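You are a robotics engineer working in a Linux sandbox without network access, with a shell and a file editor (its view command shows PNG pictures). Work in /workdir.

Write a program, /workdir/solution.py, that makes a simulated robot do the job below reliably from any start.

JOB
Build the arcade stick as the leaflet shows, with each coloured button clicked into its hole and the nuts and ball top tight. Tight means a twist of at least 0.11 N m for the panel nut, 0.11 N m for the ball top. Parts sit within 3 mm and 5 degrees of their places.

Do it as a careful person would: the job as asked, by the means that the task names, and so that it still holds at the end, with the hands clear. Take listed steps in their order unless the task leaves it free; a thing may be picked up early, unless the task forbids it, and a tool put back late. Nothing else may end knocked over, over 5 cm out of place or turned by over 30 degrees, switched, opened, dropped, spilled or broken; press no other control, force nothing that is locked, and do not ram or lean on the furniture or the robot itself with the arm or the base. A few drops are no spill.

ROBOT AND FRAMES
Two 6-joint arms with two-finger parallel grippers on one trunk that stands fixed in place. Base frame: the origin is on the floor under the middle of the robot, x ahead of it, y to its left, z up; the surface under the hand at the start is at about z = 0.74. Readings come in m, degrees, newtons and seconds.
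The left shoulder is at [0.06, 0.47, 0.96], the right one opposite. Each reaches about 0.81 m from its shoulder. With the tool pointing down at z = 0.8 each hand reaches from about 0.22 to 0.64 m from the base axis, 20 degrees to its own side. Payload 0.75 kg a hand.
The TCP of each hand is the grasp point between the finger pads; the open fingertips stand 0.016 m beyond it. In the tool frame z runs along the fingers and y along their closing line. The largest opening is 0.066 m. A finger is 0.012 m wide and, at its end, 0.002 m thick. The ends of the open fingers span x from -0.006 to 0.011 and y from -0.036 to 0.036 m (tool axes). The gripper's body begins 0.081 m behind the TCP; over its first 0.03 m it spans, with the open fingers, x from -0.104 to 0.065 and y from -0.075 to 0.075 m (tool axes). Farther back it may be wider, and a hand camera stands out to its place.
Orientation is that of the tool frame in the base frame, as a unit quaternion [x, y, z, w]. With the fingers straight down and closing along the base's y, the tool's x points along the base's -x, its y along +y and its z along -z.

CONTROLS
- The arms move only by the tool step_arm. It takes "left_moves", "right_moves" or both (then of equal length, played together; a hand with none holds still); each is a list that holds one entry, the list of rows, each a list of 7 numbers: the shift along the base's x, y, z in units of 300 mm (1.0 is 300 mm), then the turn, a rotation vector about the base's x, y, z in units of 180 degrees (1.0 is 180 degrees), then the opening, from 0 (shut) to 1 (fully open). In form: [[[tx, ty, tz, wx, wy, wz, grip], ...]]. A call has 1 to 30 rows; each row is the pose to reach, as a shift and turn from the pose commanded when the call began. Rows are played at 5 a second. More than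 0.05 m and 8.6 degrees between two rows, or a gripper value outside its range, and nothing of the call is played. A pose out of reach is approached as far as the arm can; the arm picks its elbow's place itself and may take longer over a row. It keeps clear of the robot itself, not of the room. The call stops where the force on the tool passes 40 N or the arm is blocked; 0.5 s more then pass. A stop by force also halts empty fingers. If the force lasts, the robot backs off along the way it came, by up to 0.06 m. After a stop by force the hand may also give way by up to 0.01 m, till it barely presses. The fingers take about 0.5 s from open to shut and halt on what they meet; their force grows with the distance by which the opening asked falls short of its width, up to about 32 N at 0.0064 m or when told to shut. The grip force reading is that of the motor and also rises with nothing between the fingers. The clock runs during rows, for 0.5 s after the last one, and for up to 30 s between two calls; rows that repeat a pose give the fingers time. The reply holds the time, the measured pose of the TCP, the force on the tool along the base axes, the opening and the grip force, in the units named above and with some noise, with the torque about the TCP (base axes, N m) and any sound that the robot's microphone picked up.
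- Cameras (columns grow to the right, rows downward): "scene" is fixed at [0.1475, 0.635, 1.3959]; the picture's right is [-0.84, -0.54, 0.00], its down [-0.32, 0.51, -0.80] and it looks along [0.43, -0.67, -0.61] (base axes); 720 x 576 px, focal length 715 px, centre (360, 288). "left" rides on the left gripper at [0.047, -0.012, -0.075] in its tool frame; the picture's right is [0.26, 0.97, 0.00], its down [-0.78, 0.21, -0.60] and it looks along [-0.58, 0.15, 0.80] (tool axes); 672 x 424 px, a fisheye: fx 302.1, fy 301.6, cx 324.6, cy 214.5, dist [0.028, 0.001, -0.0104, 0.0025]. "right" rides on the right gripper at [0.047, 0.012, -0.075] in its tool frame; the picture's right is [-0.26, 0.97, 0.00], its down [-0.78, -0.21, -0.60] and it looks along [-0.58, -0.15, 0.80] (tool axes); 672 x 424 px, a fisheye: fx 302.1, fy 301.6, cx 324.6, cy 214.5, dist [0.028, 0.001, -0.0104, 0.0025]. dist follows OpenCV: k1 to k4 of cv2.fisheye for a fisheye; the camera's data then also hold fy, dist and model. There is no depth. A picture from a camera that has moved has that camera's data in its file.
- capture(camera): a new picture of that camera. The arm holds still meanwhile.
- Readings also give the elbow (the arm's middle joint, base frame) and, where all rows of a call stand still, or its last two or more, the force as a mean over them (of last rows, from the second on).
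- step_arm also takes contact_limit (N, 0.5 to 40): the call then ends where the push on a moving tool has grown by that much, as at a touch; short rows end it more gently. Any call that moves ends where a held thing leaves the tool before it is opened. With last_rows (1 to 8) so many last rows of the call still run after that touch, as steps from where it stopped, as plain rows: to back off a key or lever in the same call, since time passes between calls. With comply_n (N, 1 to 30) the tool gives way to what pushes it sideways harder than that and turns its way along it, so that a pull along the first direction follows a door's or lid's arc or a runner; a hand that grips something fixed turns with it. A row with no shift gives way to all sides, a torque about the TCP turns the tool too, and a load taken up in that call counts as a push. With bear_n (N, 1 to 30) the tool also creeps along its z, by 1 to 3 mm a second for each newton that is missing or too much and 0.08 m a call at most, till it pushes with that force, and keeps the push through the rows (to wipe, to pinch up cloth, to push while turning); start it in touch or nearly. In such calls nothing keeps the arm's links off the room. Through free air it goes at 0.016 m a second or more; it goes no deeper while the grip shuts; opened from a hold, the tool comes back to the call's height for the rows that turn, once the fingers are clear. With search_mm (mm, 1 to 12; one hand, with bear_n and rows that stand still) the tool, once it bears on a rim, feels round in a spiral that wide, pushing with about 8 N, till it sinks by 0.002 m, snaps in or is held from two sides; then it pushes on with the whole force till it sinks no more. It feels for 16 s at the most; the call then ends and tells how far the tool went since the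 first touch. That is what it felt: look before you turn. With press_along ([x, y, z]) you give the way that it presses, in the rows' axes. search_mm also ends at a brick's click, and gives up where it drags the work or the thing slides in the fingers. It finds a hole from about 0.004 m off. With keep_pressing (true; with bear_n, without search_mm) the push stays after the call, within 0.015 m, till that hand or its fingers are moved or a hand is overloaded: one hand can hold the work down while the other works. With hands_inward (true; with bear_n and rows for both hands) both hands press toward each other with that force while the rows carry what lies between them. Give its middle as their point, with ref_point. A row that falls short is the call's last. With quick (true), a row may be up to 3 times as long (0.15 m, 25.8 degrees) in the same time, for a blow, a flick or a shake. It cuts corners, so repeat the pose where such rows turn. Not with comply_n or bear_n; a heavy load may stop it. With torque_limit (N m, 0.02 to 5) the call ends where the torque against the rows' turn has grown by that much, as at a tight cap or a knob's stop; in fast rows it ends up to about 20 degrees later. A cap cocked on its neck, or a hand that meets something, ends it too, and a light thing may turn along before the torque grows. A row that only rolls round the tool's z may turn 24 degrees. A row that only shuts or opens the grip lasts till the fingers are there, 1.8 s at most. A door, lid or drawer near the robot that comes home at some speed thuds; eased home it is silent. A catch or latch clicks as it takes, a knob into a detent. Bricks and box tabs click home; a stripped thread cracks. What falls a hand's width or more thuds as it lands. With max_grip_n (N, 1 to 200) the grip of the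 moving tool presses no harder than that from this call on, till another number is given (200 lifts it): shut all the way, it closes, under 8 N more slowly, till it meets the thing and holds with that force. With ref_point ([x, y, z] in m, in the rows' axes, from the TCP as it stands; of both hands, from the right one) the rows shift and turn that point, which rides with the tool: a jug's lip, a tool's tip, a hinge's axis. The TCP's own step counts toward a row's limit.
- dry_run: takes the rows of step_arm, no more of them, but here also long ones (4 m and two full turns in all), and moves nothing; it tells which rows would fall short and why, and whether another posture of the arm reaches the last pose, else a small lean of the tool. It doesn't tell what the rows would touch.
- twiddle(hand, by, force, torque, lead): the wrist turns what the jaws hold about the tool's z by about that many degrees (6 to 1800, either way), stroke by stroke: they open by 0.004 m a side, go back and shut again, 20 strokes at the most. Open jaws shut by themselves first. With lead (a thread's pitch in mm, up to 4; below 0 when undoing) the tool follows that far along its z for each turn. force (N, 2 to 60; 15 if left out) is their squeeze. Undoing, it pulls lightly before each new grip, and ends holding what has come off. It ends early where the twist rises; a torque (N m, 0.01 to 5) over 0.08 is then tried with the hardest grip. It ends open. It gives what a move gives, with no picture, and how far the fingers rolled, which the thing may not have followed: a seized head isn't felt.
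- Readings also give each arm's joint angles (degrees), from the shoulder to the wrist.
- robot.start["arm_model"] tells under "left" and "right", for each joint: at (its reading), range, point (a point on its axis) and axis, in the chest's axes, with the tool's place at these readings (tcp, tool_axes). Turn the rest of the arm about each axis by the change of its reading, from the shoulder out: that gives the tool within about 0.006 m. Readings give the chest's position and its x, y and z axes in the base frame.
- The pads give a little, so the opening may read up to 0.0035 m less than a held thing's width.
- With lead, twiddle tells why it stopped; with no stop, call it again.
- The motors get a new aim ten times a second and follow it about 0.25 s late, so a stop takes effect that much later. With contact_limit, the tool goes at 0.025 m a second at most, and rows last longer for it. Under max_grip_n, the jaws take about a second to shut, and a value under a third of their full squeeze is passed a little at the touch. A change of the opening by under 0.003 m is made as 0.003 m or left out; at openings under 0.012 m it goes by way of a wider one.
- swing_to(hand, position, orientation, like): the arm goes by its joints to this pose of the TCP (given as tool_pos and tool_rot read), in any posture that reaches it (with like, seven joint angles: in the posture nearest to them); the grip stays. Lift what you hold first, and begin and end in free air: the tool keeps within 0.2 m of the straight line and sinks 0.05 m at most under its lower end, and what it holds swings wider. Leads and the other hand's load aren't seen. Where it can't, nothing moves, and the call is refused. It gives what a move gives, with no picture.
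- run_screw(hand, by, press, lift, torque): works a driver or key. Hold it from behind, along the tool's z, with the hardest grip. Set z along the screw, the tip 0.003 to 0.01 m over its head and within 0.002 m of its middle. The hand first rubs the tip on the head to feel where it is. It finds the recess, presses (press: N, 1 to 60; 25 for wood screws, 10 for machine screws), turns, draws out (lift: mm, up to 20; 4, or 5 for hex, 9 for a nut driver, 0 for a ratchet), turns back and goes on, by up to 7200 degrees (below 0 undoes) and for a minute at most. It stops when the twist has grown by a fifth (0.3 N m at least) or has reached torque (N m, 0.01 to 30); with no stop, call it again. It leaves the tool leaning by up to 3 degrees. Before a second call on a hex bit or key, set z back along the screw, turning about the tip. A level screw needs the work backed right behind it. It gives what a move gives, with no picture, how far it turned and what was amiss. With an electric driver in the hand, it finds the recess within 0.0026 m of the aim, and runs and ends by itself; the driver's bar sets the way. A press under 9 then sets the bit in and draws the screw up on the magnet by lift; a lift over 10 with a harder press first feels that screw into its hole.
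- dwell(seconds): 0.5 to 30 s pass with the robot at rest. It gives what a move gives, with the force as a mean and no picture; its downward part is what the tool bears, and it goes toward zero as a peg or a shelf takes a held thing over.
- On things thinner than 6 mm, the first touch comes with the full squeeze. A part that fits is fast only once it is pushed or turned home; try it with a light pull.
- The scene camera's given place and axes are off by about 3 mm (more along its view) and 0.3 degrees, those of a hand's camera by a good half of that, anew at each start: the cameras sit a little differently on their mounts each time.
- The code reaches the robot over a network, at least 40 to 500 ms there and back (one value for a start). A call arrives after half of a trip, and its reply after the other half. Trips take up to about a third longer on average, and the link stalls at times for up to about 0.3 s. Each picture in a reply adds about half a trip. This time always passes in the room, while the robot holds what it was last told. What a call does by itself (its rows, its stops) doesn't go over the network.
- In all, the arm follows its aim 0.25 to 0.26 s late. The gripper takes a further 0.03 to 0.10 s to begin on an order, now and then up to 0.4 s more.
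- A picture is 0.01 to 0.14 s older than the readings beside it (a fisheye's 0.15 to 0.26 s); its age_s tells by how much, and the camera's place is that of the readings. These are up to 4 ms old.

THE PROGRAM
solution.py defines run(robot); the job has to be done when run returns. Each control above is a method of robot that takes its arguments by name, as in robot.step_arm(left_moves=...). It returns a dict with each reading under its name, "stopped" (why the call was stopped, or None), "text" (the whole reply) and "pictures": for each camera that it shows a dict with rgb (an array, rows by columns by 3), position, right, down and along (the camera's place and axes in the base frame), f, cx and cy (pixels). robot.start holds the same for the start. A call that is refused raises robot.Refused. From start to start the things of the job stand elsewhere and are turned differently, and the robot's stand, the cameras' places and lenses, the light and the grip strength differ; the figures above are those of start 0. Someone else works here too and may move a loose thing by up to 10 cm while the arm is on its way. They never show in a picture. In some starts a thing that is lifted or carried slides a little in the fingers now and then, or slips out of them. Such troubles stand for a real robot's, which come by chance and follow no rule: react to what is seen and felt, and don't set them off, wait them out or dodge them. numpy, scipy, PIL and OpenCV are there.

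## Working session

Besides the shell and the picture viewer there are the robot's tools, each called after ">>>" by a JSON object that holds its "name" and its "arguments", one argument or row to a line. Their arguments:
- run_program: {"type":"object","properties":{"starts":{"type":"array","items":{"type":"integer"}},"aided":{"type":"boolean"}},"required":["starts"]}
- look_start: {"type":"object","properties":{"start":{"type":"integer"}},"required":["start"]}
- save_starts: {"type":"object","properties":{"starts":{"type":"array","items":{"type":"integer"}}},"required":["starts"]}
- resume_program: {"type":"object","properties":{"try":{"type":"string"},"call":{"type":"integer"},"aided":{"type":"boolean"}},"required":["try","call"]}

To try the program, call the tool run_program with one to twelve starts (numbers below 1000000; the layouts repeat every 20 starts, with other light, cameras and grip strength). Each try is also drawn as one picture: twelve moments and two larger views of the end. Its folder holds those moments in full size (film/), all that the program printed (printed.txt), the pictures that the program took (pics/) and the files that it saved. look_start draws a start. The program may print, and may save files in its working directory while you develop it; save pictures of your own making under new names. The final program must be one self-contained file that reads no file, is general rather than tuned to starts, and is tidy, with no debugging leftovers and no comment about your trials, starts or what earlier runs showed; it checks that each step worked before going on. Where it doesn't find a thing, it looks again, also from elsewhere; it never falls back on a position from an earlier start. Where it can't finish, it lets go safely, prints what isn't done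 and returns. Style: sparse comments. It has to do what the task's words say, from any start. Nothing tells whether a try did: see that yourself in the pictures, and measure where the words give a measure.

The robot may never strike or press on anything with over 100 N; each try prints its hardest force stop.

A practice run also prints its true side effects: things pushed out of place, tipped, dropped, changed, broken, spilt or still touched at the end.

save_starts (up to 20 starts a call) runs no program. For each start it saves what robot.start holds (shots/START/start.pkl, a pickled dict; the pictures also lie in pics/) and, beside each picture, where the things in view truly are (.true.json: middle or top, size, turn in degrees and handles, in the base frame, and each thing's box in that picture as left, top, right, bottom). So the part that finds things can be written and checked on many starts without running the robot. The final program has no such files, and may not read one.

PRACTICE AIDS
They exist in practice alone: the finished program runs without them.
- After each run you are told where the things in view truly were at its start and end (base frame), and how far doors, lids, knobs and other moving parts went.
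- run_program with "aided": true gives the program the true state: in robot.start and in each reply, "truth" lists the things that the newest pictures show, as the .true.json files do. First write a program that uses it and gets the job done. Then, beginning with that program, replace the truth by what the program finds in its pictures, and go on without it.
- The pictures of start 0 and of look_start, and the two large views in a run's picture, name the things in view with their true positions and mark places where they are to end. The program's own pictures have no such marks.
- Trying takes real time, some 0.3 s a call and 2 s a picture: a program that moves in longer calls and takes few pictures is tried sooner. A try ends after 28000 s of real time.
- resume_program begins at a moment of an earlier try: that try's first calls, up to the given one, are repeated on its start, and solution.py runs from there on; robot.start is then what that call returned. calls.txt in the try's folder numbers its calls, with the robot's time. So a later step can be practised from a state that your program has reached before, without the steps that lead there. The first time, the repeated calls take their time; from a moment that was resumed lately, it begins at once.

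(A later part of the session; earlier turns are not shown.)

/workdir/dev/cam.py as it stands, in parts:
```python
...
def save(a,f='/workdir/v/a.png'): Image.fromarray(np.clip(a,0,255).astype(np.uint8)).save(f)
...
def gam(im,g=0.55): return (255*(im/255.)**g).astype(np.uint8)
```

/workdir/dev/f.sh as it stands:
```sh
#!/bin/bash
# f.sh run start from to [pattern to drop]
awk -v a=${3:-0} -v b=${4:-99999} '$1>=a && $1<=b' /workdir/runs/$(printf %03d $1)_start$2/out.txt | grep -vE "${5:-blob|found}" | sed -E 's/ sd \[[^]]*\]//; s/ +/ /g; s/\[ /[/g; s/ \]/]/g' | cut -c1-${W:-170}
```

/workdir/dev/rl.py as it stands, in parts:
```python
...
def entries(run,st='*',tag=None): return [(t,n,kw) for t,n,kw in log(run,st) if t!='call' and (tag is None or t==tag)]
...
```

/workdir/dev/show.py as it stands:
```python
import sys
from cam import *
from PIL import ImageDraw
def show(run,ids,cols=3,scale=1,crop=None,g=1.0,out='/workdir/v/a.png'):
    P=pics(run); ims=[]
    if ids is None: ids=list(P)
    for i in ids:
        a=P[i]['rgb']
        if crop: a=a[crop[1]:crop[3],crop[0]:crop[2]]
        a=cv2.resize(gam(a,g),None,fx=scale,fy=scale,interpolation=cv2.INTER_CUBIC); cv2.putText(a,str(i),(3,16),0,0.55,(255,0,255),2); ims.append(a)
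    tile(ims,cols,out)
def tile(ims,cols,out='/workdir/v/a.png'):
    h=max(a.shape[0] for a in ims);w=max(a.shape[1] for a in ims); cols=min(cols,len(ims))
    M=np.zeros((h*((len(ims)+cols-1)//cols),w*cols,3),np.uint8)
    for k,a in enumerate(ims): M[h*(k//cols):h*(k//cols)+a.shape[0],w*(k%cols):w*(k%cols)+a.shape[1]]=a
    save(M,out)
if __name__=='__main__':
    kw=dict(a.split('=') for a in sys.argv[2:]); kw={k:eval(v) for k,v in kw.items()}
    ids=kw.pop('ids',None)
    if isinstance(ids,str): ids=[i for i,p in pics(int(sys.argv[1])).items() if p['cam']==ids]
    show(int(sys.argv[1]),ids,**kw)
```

```bash
cd /workdir/dev; cat src/g_job.py
```

```text
SQUEEZE = {'joystick': 32, 'board': 25, 'panel': 32, 'nut': 20, 'button': 15, 'sleeve': 12, 'washer': 6, 'ball': 15}
CENTRE = [(0, 0, 0)]
# In mm: the heights above home at which a part is let go and at which its close fit begins, its play, and the points that count.
SEATS = {'joystick': (0, 15, 0.45, [(x, y, 0) for x in (-22, 22) for y in (-22, 22)]), 'board': (0, 8, 0.7, [(0, 38, 0), (0, -38, 0)]),
         'panel': (0, 12, 0.8, [(y, x, 0) for x, y in STUDS]), 'nut': (5.7, 8, 0.45, CENTRE), 'button': (6.5, 17, 0.5, [(0, 0, 7)]),
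         'sleeve': (18, 43, 0.5, CENTRE), 'washer': (20, 42, 0.5, CENTRE), 'ball': (4.8, 8.5, 0.4, CENTRE)}
SCREWED = ('nut', 'ball')
SPINS = {'joystick': (0, 180), 'board': (0,), 'panel': (0,)}


class Slot:
    """A part's place in the finished stick."""

    def __init__(self, name, at, yaw=0):
        self.name, self.kind = name, name.split()[-1]
        self.nominal = frame(np.array(at) * MM, rot(EZ * yaw * DEG))
        self.part, self.done = None, False


def steps():
    """The leaflet's steps; within a step the order is free."""
    return [[Slot('joystick', (*POCKET, 757))], [Slot('board', (*np.mean(POSTS, 0), 764))], [Slot('panel', (0, 0, 800), -90)],
            [Slot('nut', (x, y, 803)) for x, y in STUDS],
            [Slot(f'{colour} button', (v, -u, 780)) for (u, v), colour in zip(HOLES, COLOURS)],
            [Slot('sleeve', (*POCKET, 802))], [Slot('washer', (*POCKET, 803))], [Slot('ball', (*POCKET, 837.5))]]


class Job(Cell):
    def __init__(self, robot):
        super().__init__(robot)
        self.steps = steps()
        self.lost_at = None

    def goal(self, slot):
        """The slot's pose; what goes on the shaft follows the shaft as it was seen."""
        pose = self.case.pose @ slot.nominal
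        if slot.kind in ('sleeve', 'washer', 'ball'):
            pose[:2, 3] = apply(self.steps[0][0].part.pose, 0.086 * EZ)[:2]
        return pose

    def forget(self, part):
        self.parts.remove(part)
        self.lost_at = part.middle

    def pushed(self):
        for arm in self.arms:
            arm.creep += 1

    def check_grasp(self, arm):
        """Measures how the part sits in the fingers."""
        part, view = arm.held, self.look(arm)
        R = np.kron(np.eye(2), arm.pose[:3, :3])
        if arm.width < 3 * MM:
            raise Trouble(f'the {part.name} left the fingers')
        for cov, least in ((spread((1.5, 0.5, 1.5), (1, 2.5, 1.5)), 0.8 * part.share), (spread((4, 0.5, 4), (2, 10, 2)), 0.25)):
            if self.refit(part, [view], R @ cov @ R.T, max(least, 0.25)):
                arm.grasp = inv(arm.pose) @ part.pose
                return
        raise Trouble(f'the {part.name} is not in the fingers as expected')

    def pick(self, part, arm, grip):
        T = part.pose @ grip.pose
        hover = max(apply(part.pose, part.shape.skin)[:, 2].max() - apply(T, PAD)[2], 0) + 0.022
        self.travel(arm, shifted(T, hover * EZ), grip.width + 9 * MM)
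        if not self.refit(part, [self.look(arm)], spread((3, 3, 0.3), (0.3, 0.3, 2)), 0.33):
            self.forget(part)
            raise Trouble(f'the {part.name} is no longer where it was')
        T = part.pose @ grip.pose
        arm.settle(shifted(T, (hover - 0.012) * EZ), MM, [PAD], 3)
        short = arm.sink(T[2, 3], step=6 * MM)
        note('at pick', arm, T, short)
        if short < 4 * MM:
            arm.jaws(0, SQUEEZE[part.kind], 6)
            note('shut', arm, grip)
        if short >= 4 * MM or not -5 * MM < arm.width - grip.width < 3 * MM:
            arm.jaws(grip.width + 9 * MM)
            self.forget(part)
            raise Trouble(f'the fingers missed the {part.name}')
        arm.held, arm.grasp, part.share = part, inv(arm.pose) @ part.pose, 0
        arm.move(shifted(arm.pose, 0.025 * EZ), 0.04)
        self.check_grasp(arm)

    def release(self, arm):
        arm.held = None
        arm.jaws(arm.width + 6 * MM, rows=4)
        arm.move(arm.within_reach(shifted(arm.pose, 0.035 * EZ)), 0.05, free=False)

    def spun(self, arm, goal):
        """The goal, turned about its axis as suits the hand that holds the part."""
        goals = [goal @ frame(R=rot(EZ * spin * DEG)) for spin in SPINS.get(arm.held.kind, range(0, 360, 5))]
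        for lift in (0, 2 * MM, 4 * MM):
            k = easiest(arm, [shifted(g @ inv(arm.grasp), lift * EZ) for g in goals], arm.width + 5 * MM, self.obstacles(arm.held))[1]
            if k is not None:
                return goals[k]
        raise Trouble(f'the {arm.held.name} cannot be set down the way it is held')

    def spots(self, part, turns):
        """Poses, with these turns, in which the part would rest on a free piece of the mat."""
        others, floor = [t for t in self.obstacles(part) if t is not self.bench], [self.bench]
        places = [self.place(x, y, 757) for x in (-170, -145, -120) for y in range(-300, 61, 20)]
        room = [min(t.distance(np.array([p]))[0] for t in others if t is not self.room) - 0.5 * part.size for p in places]
        room = [min(r, self.room.distance(np.array([p + 0.008 * EZ]))[0] * 3) for p, r in zip(places, room)]
        worth = [min(r, 0.035) - 0.03 * norm(p - self.place(-130, -20, 757)) for p, r in zip(places, room)]
        chosen = []
        for k in np.argsort(worth)[::-1]:
            if room[k] > 5 * MM and len(chosen) < 3 and all(norm(places[k] - p) > 0.07 for p in chosen):
                chosen.append(places[k])
        for place, R in itertools.product(chosen, turns):
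            yield resting(part.put(frame(place - R @ sum(part.shape.bounds) / 2, R)), floor).pose

    def set_down(self, arm, pose):
        part, pose = arm.held, self.spun(arm, pose)
        self.travel(arm, shifted(pose @ inv(arm.grasp), 0.02 * EZ))
        self.check_grasp(arm)
        arm.settle(shifted(pose @ inv(arm.grasp), 5 * MM * EZ), 2 * MM, [PAD], 2)
        arm.sink((pose @ inv(arm.grasp))[2, 3] - MM, 2 * MM, 2 * MM)
        self.release(arm)
        upright = part.tilt < 15 * DEG
        part.pose = pose
        if not (upright and self.refit(part, [self.look(arm)], spread((3, 3, 0.3), (0.3, 0.3, 3)), 0.4)):
            self.forget(part)
            views = self.inspect(part.middle, 0.14 + part.size)
            self.accept(recognise([part.kind], part.middle, views, self.obstacles(), True), 0.42)

    def restage(self, part, goal):
        """Moves the part to where it is easier to take: upright if that can be done, else onto its side. False if neither can."""
        things = self.obstacles(part)
        spins = range(0, 360, 30) if part.kind in SPINS else (0,)
        upright = [rot(EZ * a * DEG) @ goal[:3, :3] for a in spins]
        tilt = np.clip(part.tilt, 85 * DEG, 100 * DEG)
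        lying = [rot(EZ * a * DEG) @ rot(EY * tilt) for a in range(0, 360, 45) if part.tilt > 45 * DEG]
        for turns in (upright, lying):
            options = []
            for pose in self.spots(part, turns):
                first = plan(self.arms, part, pose, things)
                after = goal if turns is upright else next(self.spots(part, upright))
                second = first and plan(self.arms, part.put(pose), after, things, turns is upright and part.kind in SCREWED)
                if first and (second or turns is upright and part.tilt > 20 * DEG):
                    options.append((first[0] + (second[0] if second else 10), first, pose))
            if options:
                _, (_, arm, grip), pose = min(options, key=lambda o: o[0])
                note('stage', part, arm, grip, pose)
                self.pick(part, arm, grip)
                self.set_down(arm, pose)
                return True
        return False

    def make_room(self, part):
        """Sets aside a loose part that stands close to this one."""
        for other in sorted((p for p in self.parts if not p.fitted and p is not part), key=lambda p: norm(p.middle - part.middle))[:3]:
            for pose in self.spots(other, [np.eye(3)]):
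                choice = norm(pose[:3, 3] - part.middle) > 0.08 and plan(self.arms, other, pose, self.obstacles(other))
                if choice:
                    self.pick(other, *choice[1:])
                    self.set_down(choice[1], pose)
                    return
        raise Trouble(f'the {part.name} cannot be taken')

    def fetch(self, slot, goal):
        """Takes a part for the slot, in a grip that suits its goal; returns the arm."""
        for _ in range(7):
            if self.lacks(slot.name):
                self.search(slot.name, self.lost_at)
            loose = sorted((p for p in self.parts if p.name == slot.name and not p.fitted), key=lambda p: (p.tilt > 20 * DEG, norm(p.at - goal[:3, 3])))
            if not loose:
                raise Trouble(f'no {slot.name} is in sight')
            for part in loose:
                choice = part.tilt < 20 * DEG and plan(self.arms, part, goal, self.obstacles(part), part.kind in SCREWED)
                if choice:
                    note('plan', part, *choice)
                    self.pick(part, *choice[1:])
                    return choice[1]
            if not any(self.restage(part, goal) for part in loose):
                self.make_room(loose[0])
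        raise Trouble(f'the {slot.name} cannot be brought to its place')

    def seat(self, arm, goal):
        """Lowers the held part into its close fit, a little aside each time that it catches; returns its goal as it is turned."""
        part, blocked = arm.held, 0
        lift, mouth, within, points = (np.array(x) * MM for x in SEATS[part.kind])
        goal = shifted(self.spun(arm, shifted(goal, lift * EZ)), -lift * EZ)
        if part.kind in SCREWED:
            goal = self.turnable(arm, goal, lift)[0]
        self.travel(arm, shifted(goal @ inv(arm.grasp), (mouth + (0.048 if part.kind == 'panel' else 0.014)) * EZ))
        self.check_grasp(arm)
        if part.kind == 'panel':
            arm.move(shifted(goal @ inv(arm.grasp), (mouth + 0.007) * EZ), 0.04)
            self.check_grasp(arm)
        for k in range(18):
            aim = shifted(goal, 0.4 * MM * np.sqrt(max(blocked - 1, 0)) * level(2.4 * blocked))
            arm.settle(shifted(aim @ inv(arm.grasp), (mouth + 2 * MM) * EZ), within, apply(arm.grasp, points), 8)
            self.check_grasp(arm)
            off = norm((apply(part.pose, points) - apply(aim, points))[:, :2], axis=1).max()
            note('seat', k, 'off %.2f' % (off * 1e3), mmdeg(gap(part.pose, goal)))
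            if off > 1.5 * within and k % 3 < 2:
                continue
            z = (goal @ inv(arm.grasp))[2, 3] + lift
            if part.kind in SCREWED:
                arm.sink(z - 2 * MM, 2 * MM, 2 * MM)
                if self.start_thread(arm, goal):
                    return goal
            elif arm.sink(z - MM, step=3 * MM) < min(0.5 * (mouth - lift), 8 * MM):
                return goal
            note('blocked', mmdeg(gap(part.pose, goal)))
            blocked += 1
        raise Trouble(f'the {part.name} does not go into its place')

    def turnable(self, arm, goal, lift):
        """The poses, 5 degrees apart, through which the held part can be turned clockwise around its goal."""
        def free(k):
            T = shifted(goal @ frame(R=rot(EZ * k * 5 * DEG)) @ inv(arm.grasp), lift * EZ)
            return strain(arm, T) < np.inf and arm.room(T) > 3 * DEG and clearance(arm, [T], arm.width + 6 * MM, self.obstacles(arm.held)) > 0
        before, after = (len(list(itertools.takewhile(free, range(s, 7 * s, s)))) for s in (1, -1))
        return [goal @ frame(R=rot(EZ * k * 5 * DEG)) for k in range(before, -after - 1, -1)]

    def start_thread(self, arm, goal):
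        """Turns the part, which rests on its thread, a first bit; a ball has to bear a light pull after that."""
        part = arm.held
        lift = part.at[2] - goal[2, 3]
        note('rests', mmdeg(gap(part.pose, goal)))
        poses = [shifted(g, lift * EZ) @ inv(arm.grasp) for g in self.turnable(arm, goal, lift)]
        poses = poses[int(np.argmin([norm(gap(T, arm.pose)[3:]) for T in poses])):]
        arm.follow([arm.joints(T) for T in poses], free=False)
        note('turned', len(poses), mmdeg(gap(arm.pose, poses[-1])), arm.force)
        if part.kind != 'ball':
            return True
        z = arm.at[2]
        arm.move(shifted(arm.pose, 6 * MM * EZ), 0.02, free=False)
        note('pull', (arm.at[2] - z) * 1e3, arm.force)
        if arm.at[2] - z > 3.5 * MM:
            arm.move(shifted(arm.pose, 0.01 * EZ))
            arm.move(shifted(goal @ inv(arm.grasp), (lift + 0.015) * EZ))
            return False
        arm.move(poses[-1], 0.02, free=False)
        return True

    def height(self, arm, part, goal, free=True):
        """How far above its home the part stands, seen from where the hand is."""
        part.pose = frame((*goal[:2, 3], part.at[2]), goal[:3, :3])
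        if not self.refit(part, [self.look(arm, free)], spread((0.4, 0.4, 3), (1, 1, 0.5))):
            raise Trouble(f'the {part.name} is not seen at its place')
        part.pose = frame((*goal[:2, 3], part.at[2]), goal[:3, :3])
        return part.at[2] - goal[2, 3]

    def screw(self, part, goal):
        """Turns the part down stroke by stroke till it is home and the pads slip on it."""
        arm, run = sweep(self.arms, part.put(goal), self.obstacles(part))
        width, stroke = run[0].width + 9 * MM, (len(run) - 1) / 72
        note('sweep', arm.name, len(run), angle(run[0].pose[:3, 2], -EZ) / DEG)
        self.travel(arm, shifted(frame(part.at) @ run[-1].pose, 0.03 * EZ), width)
        self.look(arm)
        arm.move(frame(part.at) @ run[-1].pose, 0.04)
        heights, twists, trim, turns, tight = [(0, self.height(arm, part, goal))], [], np.zeros(3), 0, 0
        while turns < 14:
            poses = [frame(part.at) @ grip.pose for grip in run]
            path = [arm.joints(shifted(T, trim)) for T in poses]
            arm.follow(path[::-1][1:], width, rest=False, free=False, wait=True)
            miss = poses[0][:3, 3] - arm.at
            trim = np.clip(trim + miss * (0.8 if len(twists) < 2 else 0.4), -8 * MM, 8 * MM)
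            if not twists and norm(miss) > 1.5 * MM and norm(trim) < 0.9 * norm(miss):
                arm.follow(path[1:], rest=False, free=False)
                continue
            arm.jaws(0, SQUEEZE[part.kind], 1)
            if arm.width < 0.7 * run[0].width:
                raise Trouble(f'the {part.name} is not on its thread')
            arm.follow(path[1:], rest=False, free=False)
            turns += stroke
            twists.append(arm.torque[2] + 0.15 * gap(arm.pose, poses[-1])[5] / DEG)
            tight = (tight + 1) * (twists[-1] > np.median(twists[:int(4 / stroke)]) + 0.13)
            note('stroke', '%.2f' % turns, miss * 1e3, mmdeg(gap(arm.pose, poses[-1])), arm.force, '%.2f' % twists[-1], tight)
            if turns < heights[-1][0] + 0.9 and tight != 3:
                continue
            arm.jaws(width, rows=1)
            heights.append((turns, self.height(arm, part, goal, False)))
            note('height', turns, heights[-1][1] * 1e3)
            earlier = [h for t, h in heights if t < turns - 1.7]
            stalled = bool(earlier) and earlier[-1] - heights[-1][1] < 0.7 * MM
            if stalled or tight >= 3 and heights[-1][1] < 1.5 * MM:
                break
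        arm.jaws(width, rows=1)
        arm.move(arm.within_reach(shifted(arm.pose, 0.035 * EZ)), 0.05, free=False)
        if heights[-1][1] > 2 * MM:
            raise Trouble(f'the {part.name} does not screw down')

    def press(self, part, goal):
        """Pushes a button home with shut fingers."""
        poses = [shifted(part.pose, 0.011 * EZ) @ grip.pose for group in grips('button') for grip in group[::3]]
        choices = [(*easiest(arm, poses, 0, self.obstacles(part)), arm) for arm in self.arms]
        _, k, arm = min(choices, key=lambda c: c[0] + 0.5 * (norm(c[2].at - part.at) > 0.15))
        if k is None:
            raise Trouble(f'no hand can press the {part.name}')
        self.travel(arm, shifted(poses[k], 0.012 * EZ), 0)
        self.look(arm)
        arm.settle(shifted(poses[k], 2 * MM * EZ), 1.2 * MM, [PAD], 3)
        arm.heard, before = '', arm.force[2]
        for _ in range(20):
            arm.send([arm.nudged(np.r_[-3 * MM * s * EZ, 0, 0, 0]) for s in (0.5, 1, 1)])
            note('press', (arm.at - poses[k][:3, 3]) * 1e3, arm.force, arm.heard)
            if 'snap' in arm.heard or arm.force[2] - before > 25:
                break
        arm.move(shifted(poses[k], 0.015 * EZ), 0.05, free=False)
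        arm.jaws(0.045)
        if self.height(arm, part, goal) > (2.5 if 'snap' in arm.heard else 1) * MM:
            raise Trouble(f'the {part.name} does not click in')

    def find_shaft(self):
        joystick = self.steps[0][0].part
        views = self.inspect(apply(joystick.pose, 0.07 * EZ), 0.14)
        if not self.refit(joystick, views, spread((1.5, 1.5, 0.3), (0.5, 0.5, 0)), 0.2):
            raise Trouble('the shaft is not seen')
        note('shaft', joystick)

    def sits(self, part, slot, views):
        """Whether the pictures show the part in its slot; a button or a threaded part may still stand high."""
        goal = self.goal(slot)
        if not self.refit(part, views, spread((1.5, 1.5, 3), 1.5)):
            return False
        high = SEATS[part.kind][1] * MM if part.kind in SCREWED + ('button',) else 2.5 * MM
        off = gap(part.pose, goal)
        twist = wrap(off[5], np.pi if part.kind == 'joystick' else 2 * np.pi) * (part.kind in SPINS)
        note('sits', mmdeg(off))
        return norm(off[:2]) < 2.5 * MM and off[2] < high and part.tilt < 6 * DEG and abs(twist) < 3 * DEG

    def fill(self, slot):
        if slot.part and not self.sits(slot.part, slot, self.inspect(slot.part.middle, 0.15 + 0.4 * slot.part.size)):
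            self.forget(slot.part)
            slot.part = None
        if not slot.part:
            if slot.kind in ('sleeve', 'ball'):
                self.find_shaft()
            lift = SEATS[slot.kind][0] * MM
            arm = self.fetch(slot, shifted(self.goal(slot), lift * EZ))
            goal = self.seat(arm, self.goal(slot))
            slot.part = arm.held
            self.release(arm)
            slot.part.pose = shifted(goal, lift * EZ * (slot.kind in SCREWED + ('button',)))
            if not self.sits(slot.part, slot, [self.look(arm)]):
                raise Trouble(f'the {slot.name} does not sit right')
        if slot.kind in SCREWED:
            self.screw(slot.part, self.goal(slot))
        elif slot.kind == 'button':
            self.press(slot.part, self.goal(slot))
        slot.part.fitted = slot.done = True
        if slot.kind not in ('joystick', 'board'):
            self.pushed()

    def free_hands(self):
        """Sets down what a hand still holds, and forgets what it has lost."""
        for arm in self.arms:
            part = arm.held
            if part and arm.width > 3 * MM:
                for pose in self.spots(part, [part.pose[:3, :3] if part.tilt > 20 * DEG else rot(EZ * heading(part.pose[:3, 0]))]):
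                    try:
                        self.set_down(arm, pose)
                    except Trouble as trouble:
                        print(trouble)
                    if not arm.held or arm.width < 3 * MM:
                        break
            if arm.held:
                self.forget(part)
                self.release(arm)

    def build(self):
        for step in self.steps:
            for slot in step * 6:
                if not slot.done:
                    note('SLOT', self, slot)
                    try:
                        self.fill(slot)
                    except Trouble as trouble:
                        note('TROUBLE', trouble)
                        print(trouble)
                        self.free_hands()
            if not all(slot.done for slot in step):
                return
```

```bash
cd /workdir/dev; cat src/e_find.py; cat rl.py
```

```text
TINTS = {'button': ('red', 'yellow', 'blue', 'white'), 'ball': ('red',), 'nut': ('white', 'black'), 'sleeve': ('black',)}
TILTS = {'button': range(0, 181, 18), 'nut': range(0, 181, 18), 'sleeve': (0, 30, 60, 75, 90), 'washer': (0, 15, 30), 'ball': (0,),
         'joystick': (0, 15, 32, 70, 95, 120), 'board': (0, 15), 'panel': (0, 8)}


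def grid(*axes):
    return np.stack(np.meshgrid(*axes, indexing='ij'), -1).reshape(-1, len(axes))


def scene_view(picture):
    return View(picture, frame(picture['position'], np.transpose([picture['right'], picture['down'], picture['along']])))


def find_kit(view):
    """The pose of the case on its mat, from the scene camera; None if it does not show."""
    kit = [Thing('fixed', shape, frame()) for shape in (case_shape(), bench_shape())]
    offsets = grid(*[np.arange(-0.08, 0.08, 0.005)] * 2, [0])
    found = []
    for x, y, yaw in itertools.product((0.42, 0.58), (-0.16, 0, 0.16), np.arange(-30, 31, 3) * DEG):
        pose = frame((x, y, 0), rot(EZ * yaw))
        score = scan([view], [t.put(pose) for t in kit], offsets, 3, 150)[0]
        found.append((score.max(), shifted(pose, offsets[score.argmax()])))
    pose = max(found, key=lambda f: f[0])[1]
    fit = align([view], [t.put(pose) for t in kit], spread((5, 5, 3), (0.3, 0.3, 2)), pivot=pose[:3, 3] + MAT * EZ)
    if not fit or fit.share < 0.25:
        return None
    pose = moved(pose, fit.d, fit.pivot)
    return frame(apply(pose, MAT * EZ) * (1, 1, 0), rot(EZ * heading(pose[:3, 0])))


def ground(P, things):
    """The height of the highest level block under each point."""
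    z = np.full(len(P), TABLE)
    for thing in things:
        Q = apply(inv(thing.pose), P)[:, :2]
        drums = [((x - r, y - r), (x + r, y + r, top)) for x, y, r, _, top in thing.shape.drums]
        for low, high in thing.shape.boxes + drums if thing.axis[2] > 0.99 else ():
            z = np.maximum(z, ((Q > low[:2]) & (Q < high[:2])).all(1) * (high[2] + thing.at[2]))
    return z


def resting(thing, things):
    """The thing, raised or lowered till it rests on the others."""
    P = apply(thing.pose, thing.shape.skin)
    return thing.put(shifted(thing.pose, (ground(P, things) - P[:, 2]).max() * EZ))


def blobs(views, known, P):
    """The places on the grid P where the views agree on a clump of edges that the known things do not explain."""
    shape, P = P.shape[:2], P.reshape(-1, 3).copy()
    P[:, 2] = ground(P, [t for t in known if t.kind in ('case', 'bench', 'panel')]) + 0.012
    total, count = np.zeros((2, len(P)))
    for view in views:
        size, way = view.edge_field()
        for u, v in np.round(view.project(seen_edges(view, [t for t in known if len(t.shape.P) or t.shape.balls])[0])).astype(int):
            size[max(v - 3, 0):v + 4, max(u - 3, 0):u + 4] = 0
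        plain, c, s = (cv2.GaussianBlur(size * k, (0, 0), 9) for k in (1, np.cos(way), np.sin(way)))
        uv = view.project(P)
        seen = view.shows(uv) & (norm(P - view.eye, axis=1) < view.focal[0] / 700)
        total += seen * np.log(view.sample(plain - np.hypot(c, s), uv.reshape(*shape, 2)).ravel() + 0.01)
        count += seen
    value = ndimage.gaussian_filter((np.exp(total / np.maximum(count, 1)) * (count > 1)).reshape(shape), 1.5)
    peaks = np.nonzero(((value == ndimage.maximum_filter(value, 5)) & (value > 0.04)).ravel())[0]
    return P[peaks[np.argsort(-value.ravel()[peaks])]]


def best_views(views, place, size, known, count=4):
    """The views that show the place best, from different sides."""
    P = place + size * grid((-0.4, 0, 0.4), (-0.4, 0, 0.4), (0, 0.4))
    worth = []
    for view in views:
        seen = view.shows(view.project(P))
        for thing in known:
            seen &= ~thing.hides(P, view.eye, -2 * MM) | (thing.distance(P) < 0)
        worth.append(seen.mean() ** 2 / max(norm(place - view.eye) * 300 / view.focal[0], 0.15) ** 1.5)
    worth, chosen = np.array(worth), []
    while len(chosen) < count and worth.max() > 1.0:
        chosen.append(views[worth.argmax()])
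        worth *= [1 - np.exp(-(angle(v.eye - place, chosen[-1].eye - place) / (20 * DEG)) ** 2) * (0.7 + 0.3 * (v is chosen[-1])) for v in views]
    return chosen


def turns(kind, tilts):
    """Orientations of a part, spread evenly over these tilts in degrees."""
    spins = {'joystick': range(0, 180, 15), 'board': range(0, 360, 12), 'panel': range(0, 360, 4)}.get(kind, (0,))
    return [rot(level(way) * tilt * DEG) @ rot(EZ * spin * DEG) for tilt in tilts for spin in spins
            for way in np.linspace(0, 2 * np.pi, max(1, round(20 * np.sin(tilt * DEG))), endpoint=False)]


def tint(P, views, known):
    """The name of the colour that the pictures show at these points."""
    pixels = []
    for view in views:
        uv = view.project(P)
        seen = view.shows(uv)
        for thing in known:
            seen &= ~thing.hides(P, view.eye, MM)
        white = np.percentile(view.rgb[::8, ::8][view.free[::8, ::8]], 80, axis=0)
        pixels.append(view.sample(view.rgb, uv[None])[0][seen] / white)
    r, g, b = np.vstack(pixels).T
    shares = {'red': r > 1.6 * np.maximum(g, b) + 0.05, 'yellow': (g > 1.5 * b + 0.05) & (r > 0.8 * g) & (r < 1.6 * g), 'blue': b > 1.5 * r + 0.08}
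    shares = {name: mask.sum() / (len(r) + 1) for name, mask in shares.items()}
    name = max(shares, key=shares.get)
    return name if shares[name] > 0.35 else 'black' if (r + g + b < 0.9).sum() > 0.6 * len(r) else 'white'


def polish(part, views, known, cov):
    """A copy of the part, fitted to the pictures and with its colour; None if it cannot be what they show."""
    near = [t for t in known if t.kind != 'room' and t.distance(part.middle[None])[0] < part.size + 0.05]
    for reaches in ((5, 4, 3), (3, 2, 2)) if part.size < 0.05 else ((9, 7, 5), (5, 4, 3), (3, 2, 2)):
        sets = [seen_edges(view, [part], near) for view in views]
        shown = [(view, edges) for view, edges in zip(views, sets) if len(edges[0]) > 5]
        if not shown:
            return None
        fit = Fit(*zip(*shown), part.middle, cov, np.zeros(6), reaches, slack=1.5)
        part = part.put(moved(part.pose, fit.d, fit.pivot))
    part.merit, part.share = fit.matched - 0.35 * fit.count, fit.matched / (fit.count + 10)
    if part.kind in TINTS:
        part.colour = tint(part.middle + 0.7 * (apply(part.pose, part.shape.skin) - part.middle), views, near)
    return part if part.colour in TINTS.get(part.kind, [None]) else None


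def hunt(kind, place, views, known, tilts):
    """The part of this kind that fits the pictures best near the place, or None."""
    part = Thing(kind, SHAPES[kind], frame())
    small = part.size < 0.05
    step, reach = (3 * MM, 5) if small else (6 * MM, round(0.4 * part.size / (6 * MM)))
    side = step * np.arange(-reach, reach + 1)
    offsets = grid(side, side, (-0.01, -0.005, 0, 0.005) if small else (-0.007, 0.002))
    floor = [t for t in known if t.kind in ('case', 'bench', 'panel')]
    found = []
    for R in turns(kind, tilts):
        guess = resting(part.put(frame(place - R @ part.middle, R)), floor)
        score, weight = scan(views, [guess], offsets, 2 if small else 4, 40 if small else 60)
        found.append((score.max() / np.sqrt(weight + 1), guess.put(shifted(guess.pose, offsets[score.argmax()]))))
    found = sorted(found, key=lambda f: -f[0])[:8]
    fits = [polish(guess, views, known, spread(0.7 * step / MM, (6, 6, 5) if max(tilts) else (3, 3, 5))) for _, guess in found]
    return max(filter(None, fits), key=lambda p: p.merit, default=None)


def recognise(kinds, place, views, known, tumbled):
    """The part, of one of these kinds, that explains best what the views show at the place; None if none does."""
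    views = kinds and best_views(views, place, Thing(None, SHAPES[kinds[0]], frame()).size, known)
    if len(views) < 2:
        return None
    colour = tint(place + grid(*[(-0.005, 0, 0.005)] * 3), views, [])
    kinds = [kind for kind in kinds if colour in ('black', 'white') or colour in TINTS.get(kind, [colour])]
    fits = [hunt(kind, place, views, known, TILTS[kind] if tumbled else (0,)) for kind in kinds]
    note('blob', place, colour, fits)
    return max(filter(None, fits), key=lambda p: p.merit, default=None)


def overlap(a, b):
    return min(a.distance(apply(b.pose, b.shape.skin)).min(), b.distance(apply(a.pose, a.shape.skin)).min(), a.distance(b.middle[None])[0]) < -3 * MM
from lib import *
import pickle,glob
from show import tile,gam,save
np.set_printoptions(precision=2,suppress=True,linewidth=220)
def rdir(run,st='*'): return sorted(glob.glob(f'/workdir/runs/{run:03d}_start{st}'))[0]
def log(run,st='*'):
    with open(rdir(run,st)+'/log.pkl','rb') as f:
        while True:
            try: yield pickle.load(f)
            except (EOFError,pickle.UnpicklingError): return
def mkview(d):
    v=View(dict(rgb=d['rgb'],f=d['focal'][0],fy=d['focal'][1],cx=d['centre'][0],cy=d['centre'][1],dist=d['dist'],model='fisheye' if d['dist'] is not None else None),d['pose'])
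    v.free=np.unpackbits(d['free'])[:v.free.size].reshape(v.free.shape).astype(bool); v.tool=d['tool']; v.width=d['width']; return v
def entries(run,st='*',tag=None): return [(t,n,kw) for t,n,kw in log(run,st) if t!='call' and (tag is None or t==tag)]
def mmdeg(d): return np.r_[d[:3]*1e3,d[3:]/DEG]
def zoom(v,X,half,px=320,g=.6,things=(),others=(),up=EZ):
    X=np.array(X,float); d=unit(X-v.eye); ex=unit(np.cross(d,up)); ey=np.cross(d,ex); s=2*half/px; o=X-ex*half-ey*half
    G=o+np.arange(px)[None,:,None]*ex*s+np.arange(px)[:,None,None]*ey*s
    a=gam(cv2.remap(v.rgb,v.project(G).astype(np.float32),None,cv2.INTER_CUBIC),g)
    if things:
        P=seen_edges(v,things,others)[0]; r=P-v.eye; Q=v.eye+r*(((X-v.eye)@d)/(r@d))[:,None]-o
        for u in np.c_[Q@ex,Q@ey]/s:
            if np.abs(u).max()<3000: cv2.circle(a,tuple(np.round(u*16).astype(int)),18,(255,0,255),-1,cv2.LINE_AA,4)
    return a
def overlay(v,things=(),others=(),scale=1,g=.7,mask=False):
    a=cv2.resize(gam(v.rgb,g),None,fx=scale,fy=scale,interpolation=cv2.INTER_CUBIC)
    if mask:
        m=cv2.resize(v.free.astype(np.uint8),a.shape[1::-1]); a[cv2.morphologyEx(m,cv2.MORPH_GRADIENT,np.ones((2,2),np.uint8))>0]=(0,255,0)
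    if things:
        for u in v.project(seen_edges(v,things,others)[0]): cv2.circle(a,tuple(np.round(((u+.5)*scale-.5)*16).astype(int)),14,(255,0,255),-1,cv2.LINE_AA,4)
    return a
def label(a,s): cv2.putText(a,str(s),(3,14),0,0.5,(255,0,255),1); return a
class Fake:
    def __init__(s,st): s.start=pickle.load(open(f'/workdir/shots/{st%20}/start.pkl','rb'))
```

```bash
cd /workdir/dev; ls ../runs/032_start2 ../runs/032_start2/film | head -50; ./f.sh 32 2 236 470 | head -150
```

```text
../runs/032_start2:
calls.txt
ck_242.pkl
ck_334.pkl
ck_361.pkl
ck_398.pkl
ck_463.pkl
ck_492.pkl
film
film.png
log.pkl
out.txt
pics
printed.txt
solution.py

../runs/032_start2/film:
00_0s.png
01_42s.png
02_93s.png
03_139s.png
04_200s.png
05_267s.png
06_471s.png
07_636s.png
08_791s.png
09_925s.png
10_1147s.png
11_1290s.png
239 look left [101.65 100.14 982.55] BAD
242 look left [81.49 75.19 970.04] BAD
242 SLOT joystick [2. 70.] clock 709.0 real 385 cpu 142
242 PLAN joystick [-193.6 -40. 794.7] t0 s0.50 left cost 0.21 lean 10
245 look left [-193.85 -40.14 872.82] innov [-0.38 -0.11 0.09 0.02 0.07 0.03] n 407 sh 0.72 
245 refit joystick [-0.38 -0.78 -0.27 0.04 0.15 -0.29] n 238 sh 0.69 -> [-194.15 -40.73 750.74]
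246 settle 0 [-0.74 -0.29 1.5 -0.08 0.03 0.23] [-0.75 -0.31 1.5]
247 settle 1 [0.27 -1.18 2.14 -0.07 -0.09 0.08] [0.28 -1.2 2.13]
248 settle 2 [0.38 0.6 -0.96 -0.17 -0.13 -0.21] [0.41 0.57 -0.97]
249 sink [-194.44 -41.59 855.65] lag -0.4 [-1.4 -0.7 1.8]
250 sink [-194.42 -41.61 849.43] lag -0.5 [0.2 -1.4 1.5]
251 sink [-194.59 -41.43 844.13] lag 0.2 [1.5 -0.9 2.2]
252 sink [-194.59 -41.71 837.53] lag -0.4 [0.8 0. 2.9]
253 sink [-194.39 -41.81 831.93] lag 0.1 [1.1 -0.3 1.5]
254 sink [-194.81 -41.04 824.95] lag -0.9 [-1.2 2.4 1.6]
254 at pick err [-1.26 0.51 -0.13 0.07 0.09 0.08] -0.00012600501873916148
255 shut width 8.3 of 9.0 20.2
257 look left [-195.26 -37.51 836.24] innov [-0.72 0.53 -0.09 -0.2 -0.08 -0.11] n 289 sh 0.72 
257 refit joystick [0.09 -0.66 -0.73 -1.13 -0.4 -0.33] n 222 sh 0.73 -> [-195.33 -37.88 763.26]
260 look left [0.82 71.14 852.74] innov [0.58 -0.36 -0.01 0.01 0.04 -0.03] n 445 sh 0.78 
260 refit joystick [-0.24 0.51 0.99 0.02 -0.21 0.56] n 227 sh 0.65 -> [1.05 71.81 780.88]
261 settle 0 [-0.68 -1.05 0.9 -0.1 -0.19 0.13] [-0.44 -1.18 0.9]
262 settle 1 [-0.95 -0.58 1.1 0.05 0.12 -0.52] [-1.1 -0.52 1.1]
263 settle 2 [1.45 -0.38 1.09 -0.1 -0.22 0.29] [1.73 -0.5 1.09]
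264 settle 3 [0.86 -0.19 0.92 -0.07 0.04 -0.11] [0.81 -0.28 0.92]
265 settle 4 [1.04 0.09 0.85 -0.1 -0.03 0.27] [1.08 -0.04 0.85]
266 settle 5 [0.7 -0.62 0.85 -0.19 -0.14 -0.16] [0.88 -0.86 0.85]
267 settle 6 [-0.16 -0.4 1.02 -0.07 0.04 -0.1] [-0.2 -0.5 1.02]
268 settle 7 [-0.49 0.1 1.13 0.12 0.11 -0.01] [-0.63 0.25 1.13]
269 look left [2.3 69.47 844.72] innov [-0.03 0.03 -0.14 0.01 -0.01 -0.03] n 451 sh 0.80 
269 refit joystick [-0.74 0.74 0.21 2.19 2.57 -1.08] n 231 sh 0.64 -> [-0.09 72.21 773.07]
269 seat 0 off 3.62 [-2.09 2.21 16.07 2.08 2.46 -1.08]
270 settle 0 [-2.63 -1.22 1.23 -0.04 0.27 -0.18] [-2.96 -1.27 1.23]
271 settle 1 [1.26 -0.26 1.02 -0.08 -0.34 0.09] [1.69 -0.36 1.02]
272 settle 2 [2.72 -1.38 0.83 -0.2 -0.49 0.] [3.33 -1.63 0.84]
273 settle 3 [1.69 0.61 1.07 0.04 -0.13 0.03] [1.85 0.66 1.07]
274 settle 4 [0.48 -0.08 1.25 0.02 -0.08 -0.04] [0.58 -0.06 1.26]
275 settle 5 [0.77 -0.59 1.25 -0.1 -0.11 0.41] [0.91 -0.72 1.26]
276 settle 6 [0.99 -0.18 1.23 -0.06 -0.06 -0.] [1.06 -0.25 1.23]
277 settle 7 [1.14 -0.07 0.43 -0.09 -0.11 -0.06] [1.28 -0.18 0.43]
278 look left [0.17 69.97 845.23] innov [0.3 0.12 -0.43 -0.01 0.17 -0.05] n 457 sh 0.76 
278 refit joystick [-0.92 0.72 0.18 2.65 2.84 -0.55] n 234 sh 0.60 -> [-2.33 73.01 773.57]
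278 seat 1 off 5.53 [-4.33 3.01 16.57 2.75 2.99 -0.5]
279 settle 0 [0.21 -2.32 1.23 -0.2 -0.28 -0.02] [0.57 -2.57 1.24]
280 settle 1 [0.33 0.51 1.55 0.13 0.14 0.06] [0.16 0.66 1.54]
281 settle 2 [0.3 1.62 0.93 0.02 0.17 0.02] [0.08 1.64 0.93]
282 settle 3 [0.26 -0.26 1.7 -0.11 -0.11 0.06] [0.39 -0.4 1.7]
283 settle 4 [0.76 0.42 0.6 -0.08 -0.11 0.07] [0.89 0.32 0.61]
284 settle 5 [-0.08 -0.1 0.54 -0.16 -0.2 0.16] [0.16 -0.29 0.54]
285 look left [0.94 70.57 844.94] innov [0.59 -0.04 0.15 0.03 0.1 -0.03] n 499 sh 0.72 
285 refit joystick [-0.67 -0.16 0.75 0.5 1.4 -0.62] n 235 sh 0.65 -> [0.47 70.51 774.33]
285 seat 2 off 1.99 [-1.53 0.51 17.33 0.66 1.6 -0.78]
286 sink [1.76 70.11 843.78] lag 1.7 [0.9 -0.5 3.4]
287 sink [3.1 69.8 843.23] lag 3.9 [2.4 -0.3 5.3]
287 blocked [0.86 -0.7 15.52 0.3 1.11 -0.67]
288 settle 0 [0.95 0.12 0.26 -0.13 -0.05 0.08] [1.01 -0.04 0.26]
289 settle 1 [-0.47 0.83 -1.3 0.01 0.19 0.1] [-0.7 0.84 -1.3]
290 settle 2 [-0.75 -0.4 -1.02 0.11 -0.07 -0.32] [-0.67 -0.27 -1.02]
291 settle 3 [-0.15 0.3 0.47 0.12 0.03 0.2] [-0.19 0.45 0.47]
292 settle 4 [-0.1 0.22 -0.74 0.1 0.05 0.14] [-0.16 0.35 -0.74]
293 settle 5 [-0.2 0.04 0.41 0.04 0.09 -0.16] [-0.31 0.08 0.41]
294 look left [1.06 70.82 844.29] innov [0.15 -0.13 0.06 -0.01 0.16 -0.07] n 500 sh 0.69 
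294 refit joystick [-0.35 0.37 0.06 0.92 0.48 -0.16] n 263 sh 0.65 -> [1.51 70.88 773.69]
294 seat 3 off 1.02 [-0.48 0.88 16.69 0.86 0.44 -0.03]
295 settle 0 [-1.01 -0.3 0.25 0.08 0.14 -0.18] [-1.18 -0.21 0.25]
296 settle 1 [0.12 -1.3 -0.04 -0.17 -0.12 -0.18] [0.26 -1.52 -0.03]
297 settle 2 [-0.37 -0.1 -0.45 -0.18 -0.02 -0.09] [-0.35 -0.32 -0.45]
298 settle 3 [-0.14 0.73 -0.33 -0.06 0. -0.05] [-0.15 0.65 -0.33]
299 settle 4 [-0.3 0.05 0.18 -0.13 -0.01 0.06] [-0.28 -0.11 0.19]
300 look left [1.27 70.86 844.44] innov [0.22 -0.1 -0.02 0.02 0.07 -0.08] n 497 sh 0.69 
300 refit joystick [0.08 0.14 0.08 0.47 -0.06 0.08] n 263 sh 0.65 -> [2.46 70.57 773.89]
300 seat 4 off 0.74 [0.46 0.57 16.89 0.62 -0.04 -0.01]
301 settle 0 [-0.21 -1.36 0.19 -0.19 -0.07 -0.06] [-0.12 -1.6 0.19]
302 settle 1 [0.91 0.43 0.43 0.19 -0.04 0.02] [0.96 0.67 0.42]
303 settle 2 [0.08 0.56 0.13 0.18 -0.03 -0.01] [0.11 0.78 0.13]
304 settle 3 [0.29 -0.46 0.5 0.03 -0.02 0.02] [0.32 -0.42 0.5]
305 settle 4 [0.66 0.47 0.1 0. -0. 0.04] [0.67 0.47 0.1]
306 settle 5 [-1.26 -0.37 -0.43 -0.09 0.06 0.] [-1.33 -0.49 -0.43]
307 settle 6 [-0.93 -0.05 -0.44 -0.08 0.11 -0.01] [-1.06 -0.15 -0.44]
308 settle 7 [0.77 0.28 0.7 -0.01 -0.01 0.04] [0.78 0.27 0.7]
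309 look left [0.16 70.71 843.83] innov [0.23 -0.08 0.09 -0.01 0.11 -0.05] n 500 sh 0.66 
309 refit joystick [-0.38 0.04 0.05 0.47 1.51 -0.53] n 237 sh 0.65 -> [-0.3 70.1 773.42]
309 seat 5 off 2.54 [-2.3 0.1 16.42 0.46 1.53 -0.58]
310 sink [0.72 70.26 843.52] lag 2.6 [1. 0.1 3.8]
311 sink [1.96 70.07 843.46] lag 5.2 [0.7 0.5 5.1]
311 blocked [-0.02 -1. 16. 0.08 1.12 -0.53]
312 settle 0 [0.8 -0.12 -0.23 0.03 -0.29 0.3] [1.16 -0.07 -0.22]
313 settle 1 [0.89 -0.21 0.59 0. -0.13 0.12] [1.05 -0.2 0.59]
314 settle 2 [0.03 0.58 -0.94 0.15 0.03 0.09] [0. 0.77 -0.94]
315 settle 3 [-0.17 0.61 -0.34 0.14 -0. -0.03] [-0.17 0.78 -0.34]
316 settle 4 [-0.56 0.26 -0.55 0.16 0.12 -0.03] [-0.71 0.45 -0.56]
317 settle 5 [0.11 -0.06 -0.09 -0.1 0.09 0.02] [-0. -0.18 -0.09]
318 look left [0.52 70.81 844.53] innov [-0.17 0.09 -0.28 0.02 0.04 -0.01] n 515 sh 0.65 
318 refit joystick [-0.34 0.23 -0.05 0.6 1.16 -0.26] n 323 sh 0.62 -> [0.66 70.56 773.88]
318 seat 6 off 1.83 [-1.34 0.56 16.88 0.71 1.08 -0.29]
319 settle 0 [-0.03 0.09 0.15 0.15 -0.14 -0.3] [0.14 0.27 0.15]
320 settle 1 [-0.04 0.66 -0.19 -0.01 0.07 0.01] [-0.12 0.65 -0.19]
321 settle 2 [0.58 0.24 0.21 -0.09 0.08 0.19] [0.48 0.14 0.21]
322 settle 3 [0.58 -0.51 0.03 -0.11 0.15 -0.23] [0.39 -0.66 0.02]
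323 settle 4 [-0.11 0. -0.59 0.02 0.05 0.07] [-0.18 0.04 -0.59]
324 look left [0.53 70.79 845.04] innov [-0.01 0.18 -0. 0.04 0.11 0.01] n 516 sh 0.61 
324 refit joystick [0.03 0.06 -0. 0.2 -0.04 -0.04] n 316 sh 0.60 -> [2.2 69.93 774.57]
324 seat 7 off 0.42 [0.2 -0.07 17.57 0.19 -0.07 -0.1]
325 sink [0.18 71.05 842.29] lag 0.3 [0.9 -0.2 0.8]
326 sink [0.23 71.12 839.2] lag 0.1 [0.6 0. -0.2]
327 sink [0.74 70.98 835.59] lag -0.5 [0.6 -0.4 1.1]
328 sink [0.1 70.82 832.28] lag -0.7 [1.3 -0.2 0.6]
329 sink [0.3 70.99 828.79] lag -1.1 [1.5 -1.9 2.4]
330 sink [0.65 70.56 828.71] lag 1.3 [0.1 0.3 4.7]
331 sink [0.75 70.52 828.61] lag 3.3 [-2.2 2.9 7.5]
334 look left [0.62 70.69 853.7] innov [-0.38 0.01 0.09 0.12 -0.12 0.09] n 436 sh 0.70 
334 refit joystick [0.26 -0.78 1.66 -0. 0.44 -0.22] n 278 sh 0.67 -> [1.93 69.22 758.66]
334 sits [-0.08 -0.78 1.66 0.7 0.01 179.77]
334 SLOT board [-48. -30.] clock 893.1 real 507 cpu 146
334 PLAN board [-149.4 90. 765.6] t0 s0.63 right cost 0.48 lean 15
339 look right [-138.28 54.54 803.07] innov [-0.26 0.32 -0.04 -0.07 -0.09 0.01] n 271 sh 0.72 
339 refit board [-0.35 -0.18 0.23 0.05 -0.07 -0.58] n 203 sh 0.49 -> [-149.77 89.84 759.96]
340 settle 0 [1.35 0.05 1.37 0.16 -0.24 0.05] [1.4 0.08 1.37]
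341 settle 1 [-0.15 0.73 0.19 0.1 -0.13 -0.01] [-0.12 0.75 0.19]
342 sink [-137.69 54.9 788.21] lag 0.4 [0.1 0.2 1.2]
343 sink [-137.44 54.84 782.09] lag 0.2 [0. 0.4 1.2]
343 at pick err [0.67 -0.66 0.29 -0.02 0.09 -0.12] 0.0002856437829549252
344 shut width 11.0 of 12.0 20.0
346 look right [-140.22 52.5 796.19] innov [0.02 0.2 -0.08 -0.05 -0.09 -0.] n 243 sh 0.72 
346 refit board [0.05 0.25 0.62 0.88 -0.58 0.49] n 115 sh 0.52 -> [-152.41 87.61 775.18]
349 look right [-35.67 -66.43 806.49] innov [0.16 0.66 -0.32 -0.02 -0.04 -0.11] n 465 sh 0.61 
349 refit board [0.04 -0.19 -0.04 -0.23 -0.44 -0.66] n 129 sh 0.49 -> [-47.76 -31.07 785.15]
350 settle 0 [0.35 -0.44 0.58 -0.12 -0.05 0.] [0.37 -0.48 0.49]
351 look right [-35.69 -64.29 794.28] innov [0.04 -0.04 0.1 -0.05 -0. -0.05] n 455 sh 0.59 
351 refit board [0.04 0.16 -0.32 -0.14 -0.21 -0.01] n 124 sh 0.38 -> [-48.27 -29.41 773.25]
351 refit board [-0.33 -0.12 1.56 1.91 -0.73 0.57] n 125 sh 0.45 -> [-48.59 -29.48 775.13]
351 seat 0 off 1.08 [-0.59 0.52 11.13 2.01 -0.68 0.54]
352 settle 0 [0.6 0.04 1. -0.01 0.03 0.15] [0.51 0. 1.]
353 look right [-35.78 -64.32 793.27] innov [0. 0.23 -0.32 -0.02 -0.01 0.2] n 459 sh 0.61 
353 refit board [-0.01 -0.01 0.04 0.11 -0.18 0.01] n 125 sh 0.40 -> [-48.54 -29.88 772.83]
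353 seat 1 off 0.57 [-0.54 0.12 8.83 0.11 -0.2 -0.04]
354 sink [-35.69 -64.17 789.87] lag -0.2 [-0.3 0.1 1.2]
355 sink [-35.22 -64.15 787.87] lag 0.8 [-1.7 -0.6 3.1]
356 sink [-35. -63.94 786.87] lag 2.7 [-0.7 -2. 5.7]
357 sink [-35.02 -63.94 784.46] lag 2.9 [-1. -1.8 6.9]
358 sink [-34.93 -63.94 784.46] lag 3.6 [-1.6 -1.1 8.8]
361 look right [-34.09 -65.1 812.08] innov [0.16 -0.07 0.38 0.05 -0.07 -0.13] n 488 sh 0.61 
361 refit board [-0.07 -0.41 0.37 0.66 -0.94 -0.2] n 201 sh 0.48 -> [-47.98 -30.35 764.37]
361 sits [0.02 -0.35 0.37 0.66 -0.94 -0.2]
361 SLOT panel [0. 0.] clock 948.4 real 540 cpu 148
361 PLAN panel [-34.5 238. 766.1] t0 s0.54 left cost 0.69 lean 25
366 look left [-33.84 241.03 801.69] innov [-0.13 0.26 -0.36 0.06 0.08 -0.07] n 16 sh 0.99 BAD
366 refit panel [0.22 -0.32 -0.27 -0.01 0.05 -0.03] n 391 sh 0.83 -> [-34.26 237.69 764.36]
367 settle 0 [0.55 -0.73 0.15 0.13 -0.13 -0.08] [0.58 -0.71 0.16]
368 sink [-33.15 243.11 783.38] lag 0.0 [-0.5 -0.3 1.7]
```

```bash
cd /workdir/dev; cat > t.py <<'E'
from rl import *
E=[e for e in entries(32,2,'look') if 230<e[1]<=243]
print([e[1] for e in E])
ims=[cv2.resize(gam(e[2]['view']['rgb'],.9),None,fx=1.4,fy=1.4,interpolation=cv2.INTER_CUBIC) for e in E[-2:]]
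save(np.vstack(ims))
E
python3 t.py; cat show.py
```

```text
[231, 234, 239, 242]
import sys
from cam import *
from PIL import ImageDraw
def show(run,ids,cols=3,scale=1,crop=None,g=1.0,out='/workdir/v/a.png'):
    P=pics(run); ims=[]
    if ids is None: ids=list(P)
    for i in ids:
        a=P[i]['rgb']
        if crop: a=a[crop[1]:crop[3],crop[0]:crop[2]]
        a=cv2.resize(gam(a,g),None,fx=scale,fy=scale,interpolation=cv2.INTER_CUBIC); cv2.putText(a,str(i),(3,16),0,0.55,(255,0,255),2); ims.append(a)
    tile(ims,cols,out)
def tile(ims,cols,out='/workdir/v/a.png'):
    h=max(a.shape[0] for a in ims);w=max(a.shape[1] for a in ims); cols=min(cols,len(ims))
    M=np.zeros((h*((len(ims)+cols-1)//cols),w*cols,3),np.uint8)
    for k,a in enumerate(ims): M[h*(k//cols):h*(k//cols)+a.shape[0],w*(k%cols):w*(k%cols)+a.shape[1]]=a
    save(M,out)
if __name__=='__main__':
    kw=dict(a.split('=') for a in sys.argv[2:]); kw={k:eval(v) for k,v in kw.items()}
    ids=kw.pop('ids',None)
    if isinstance(ids,str): ids=[i for i,p in pics(int(sys.argv[1])).items() if p['cam']==ids]
    show(int(sys.argv[1]),ids,**kw)
```

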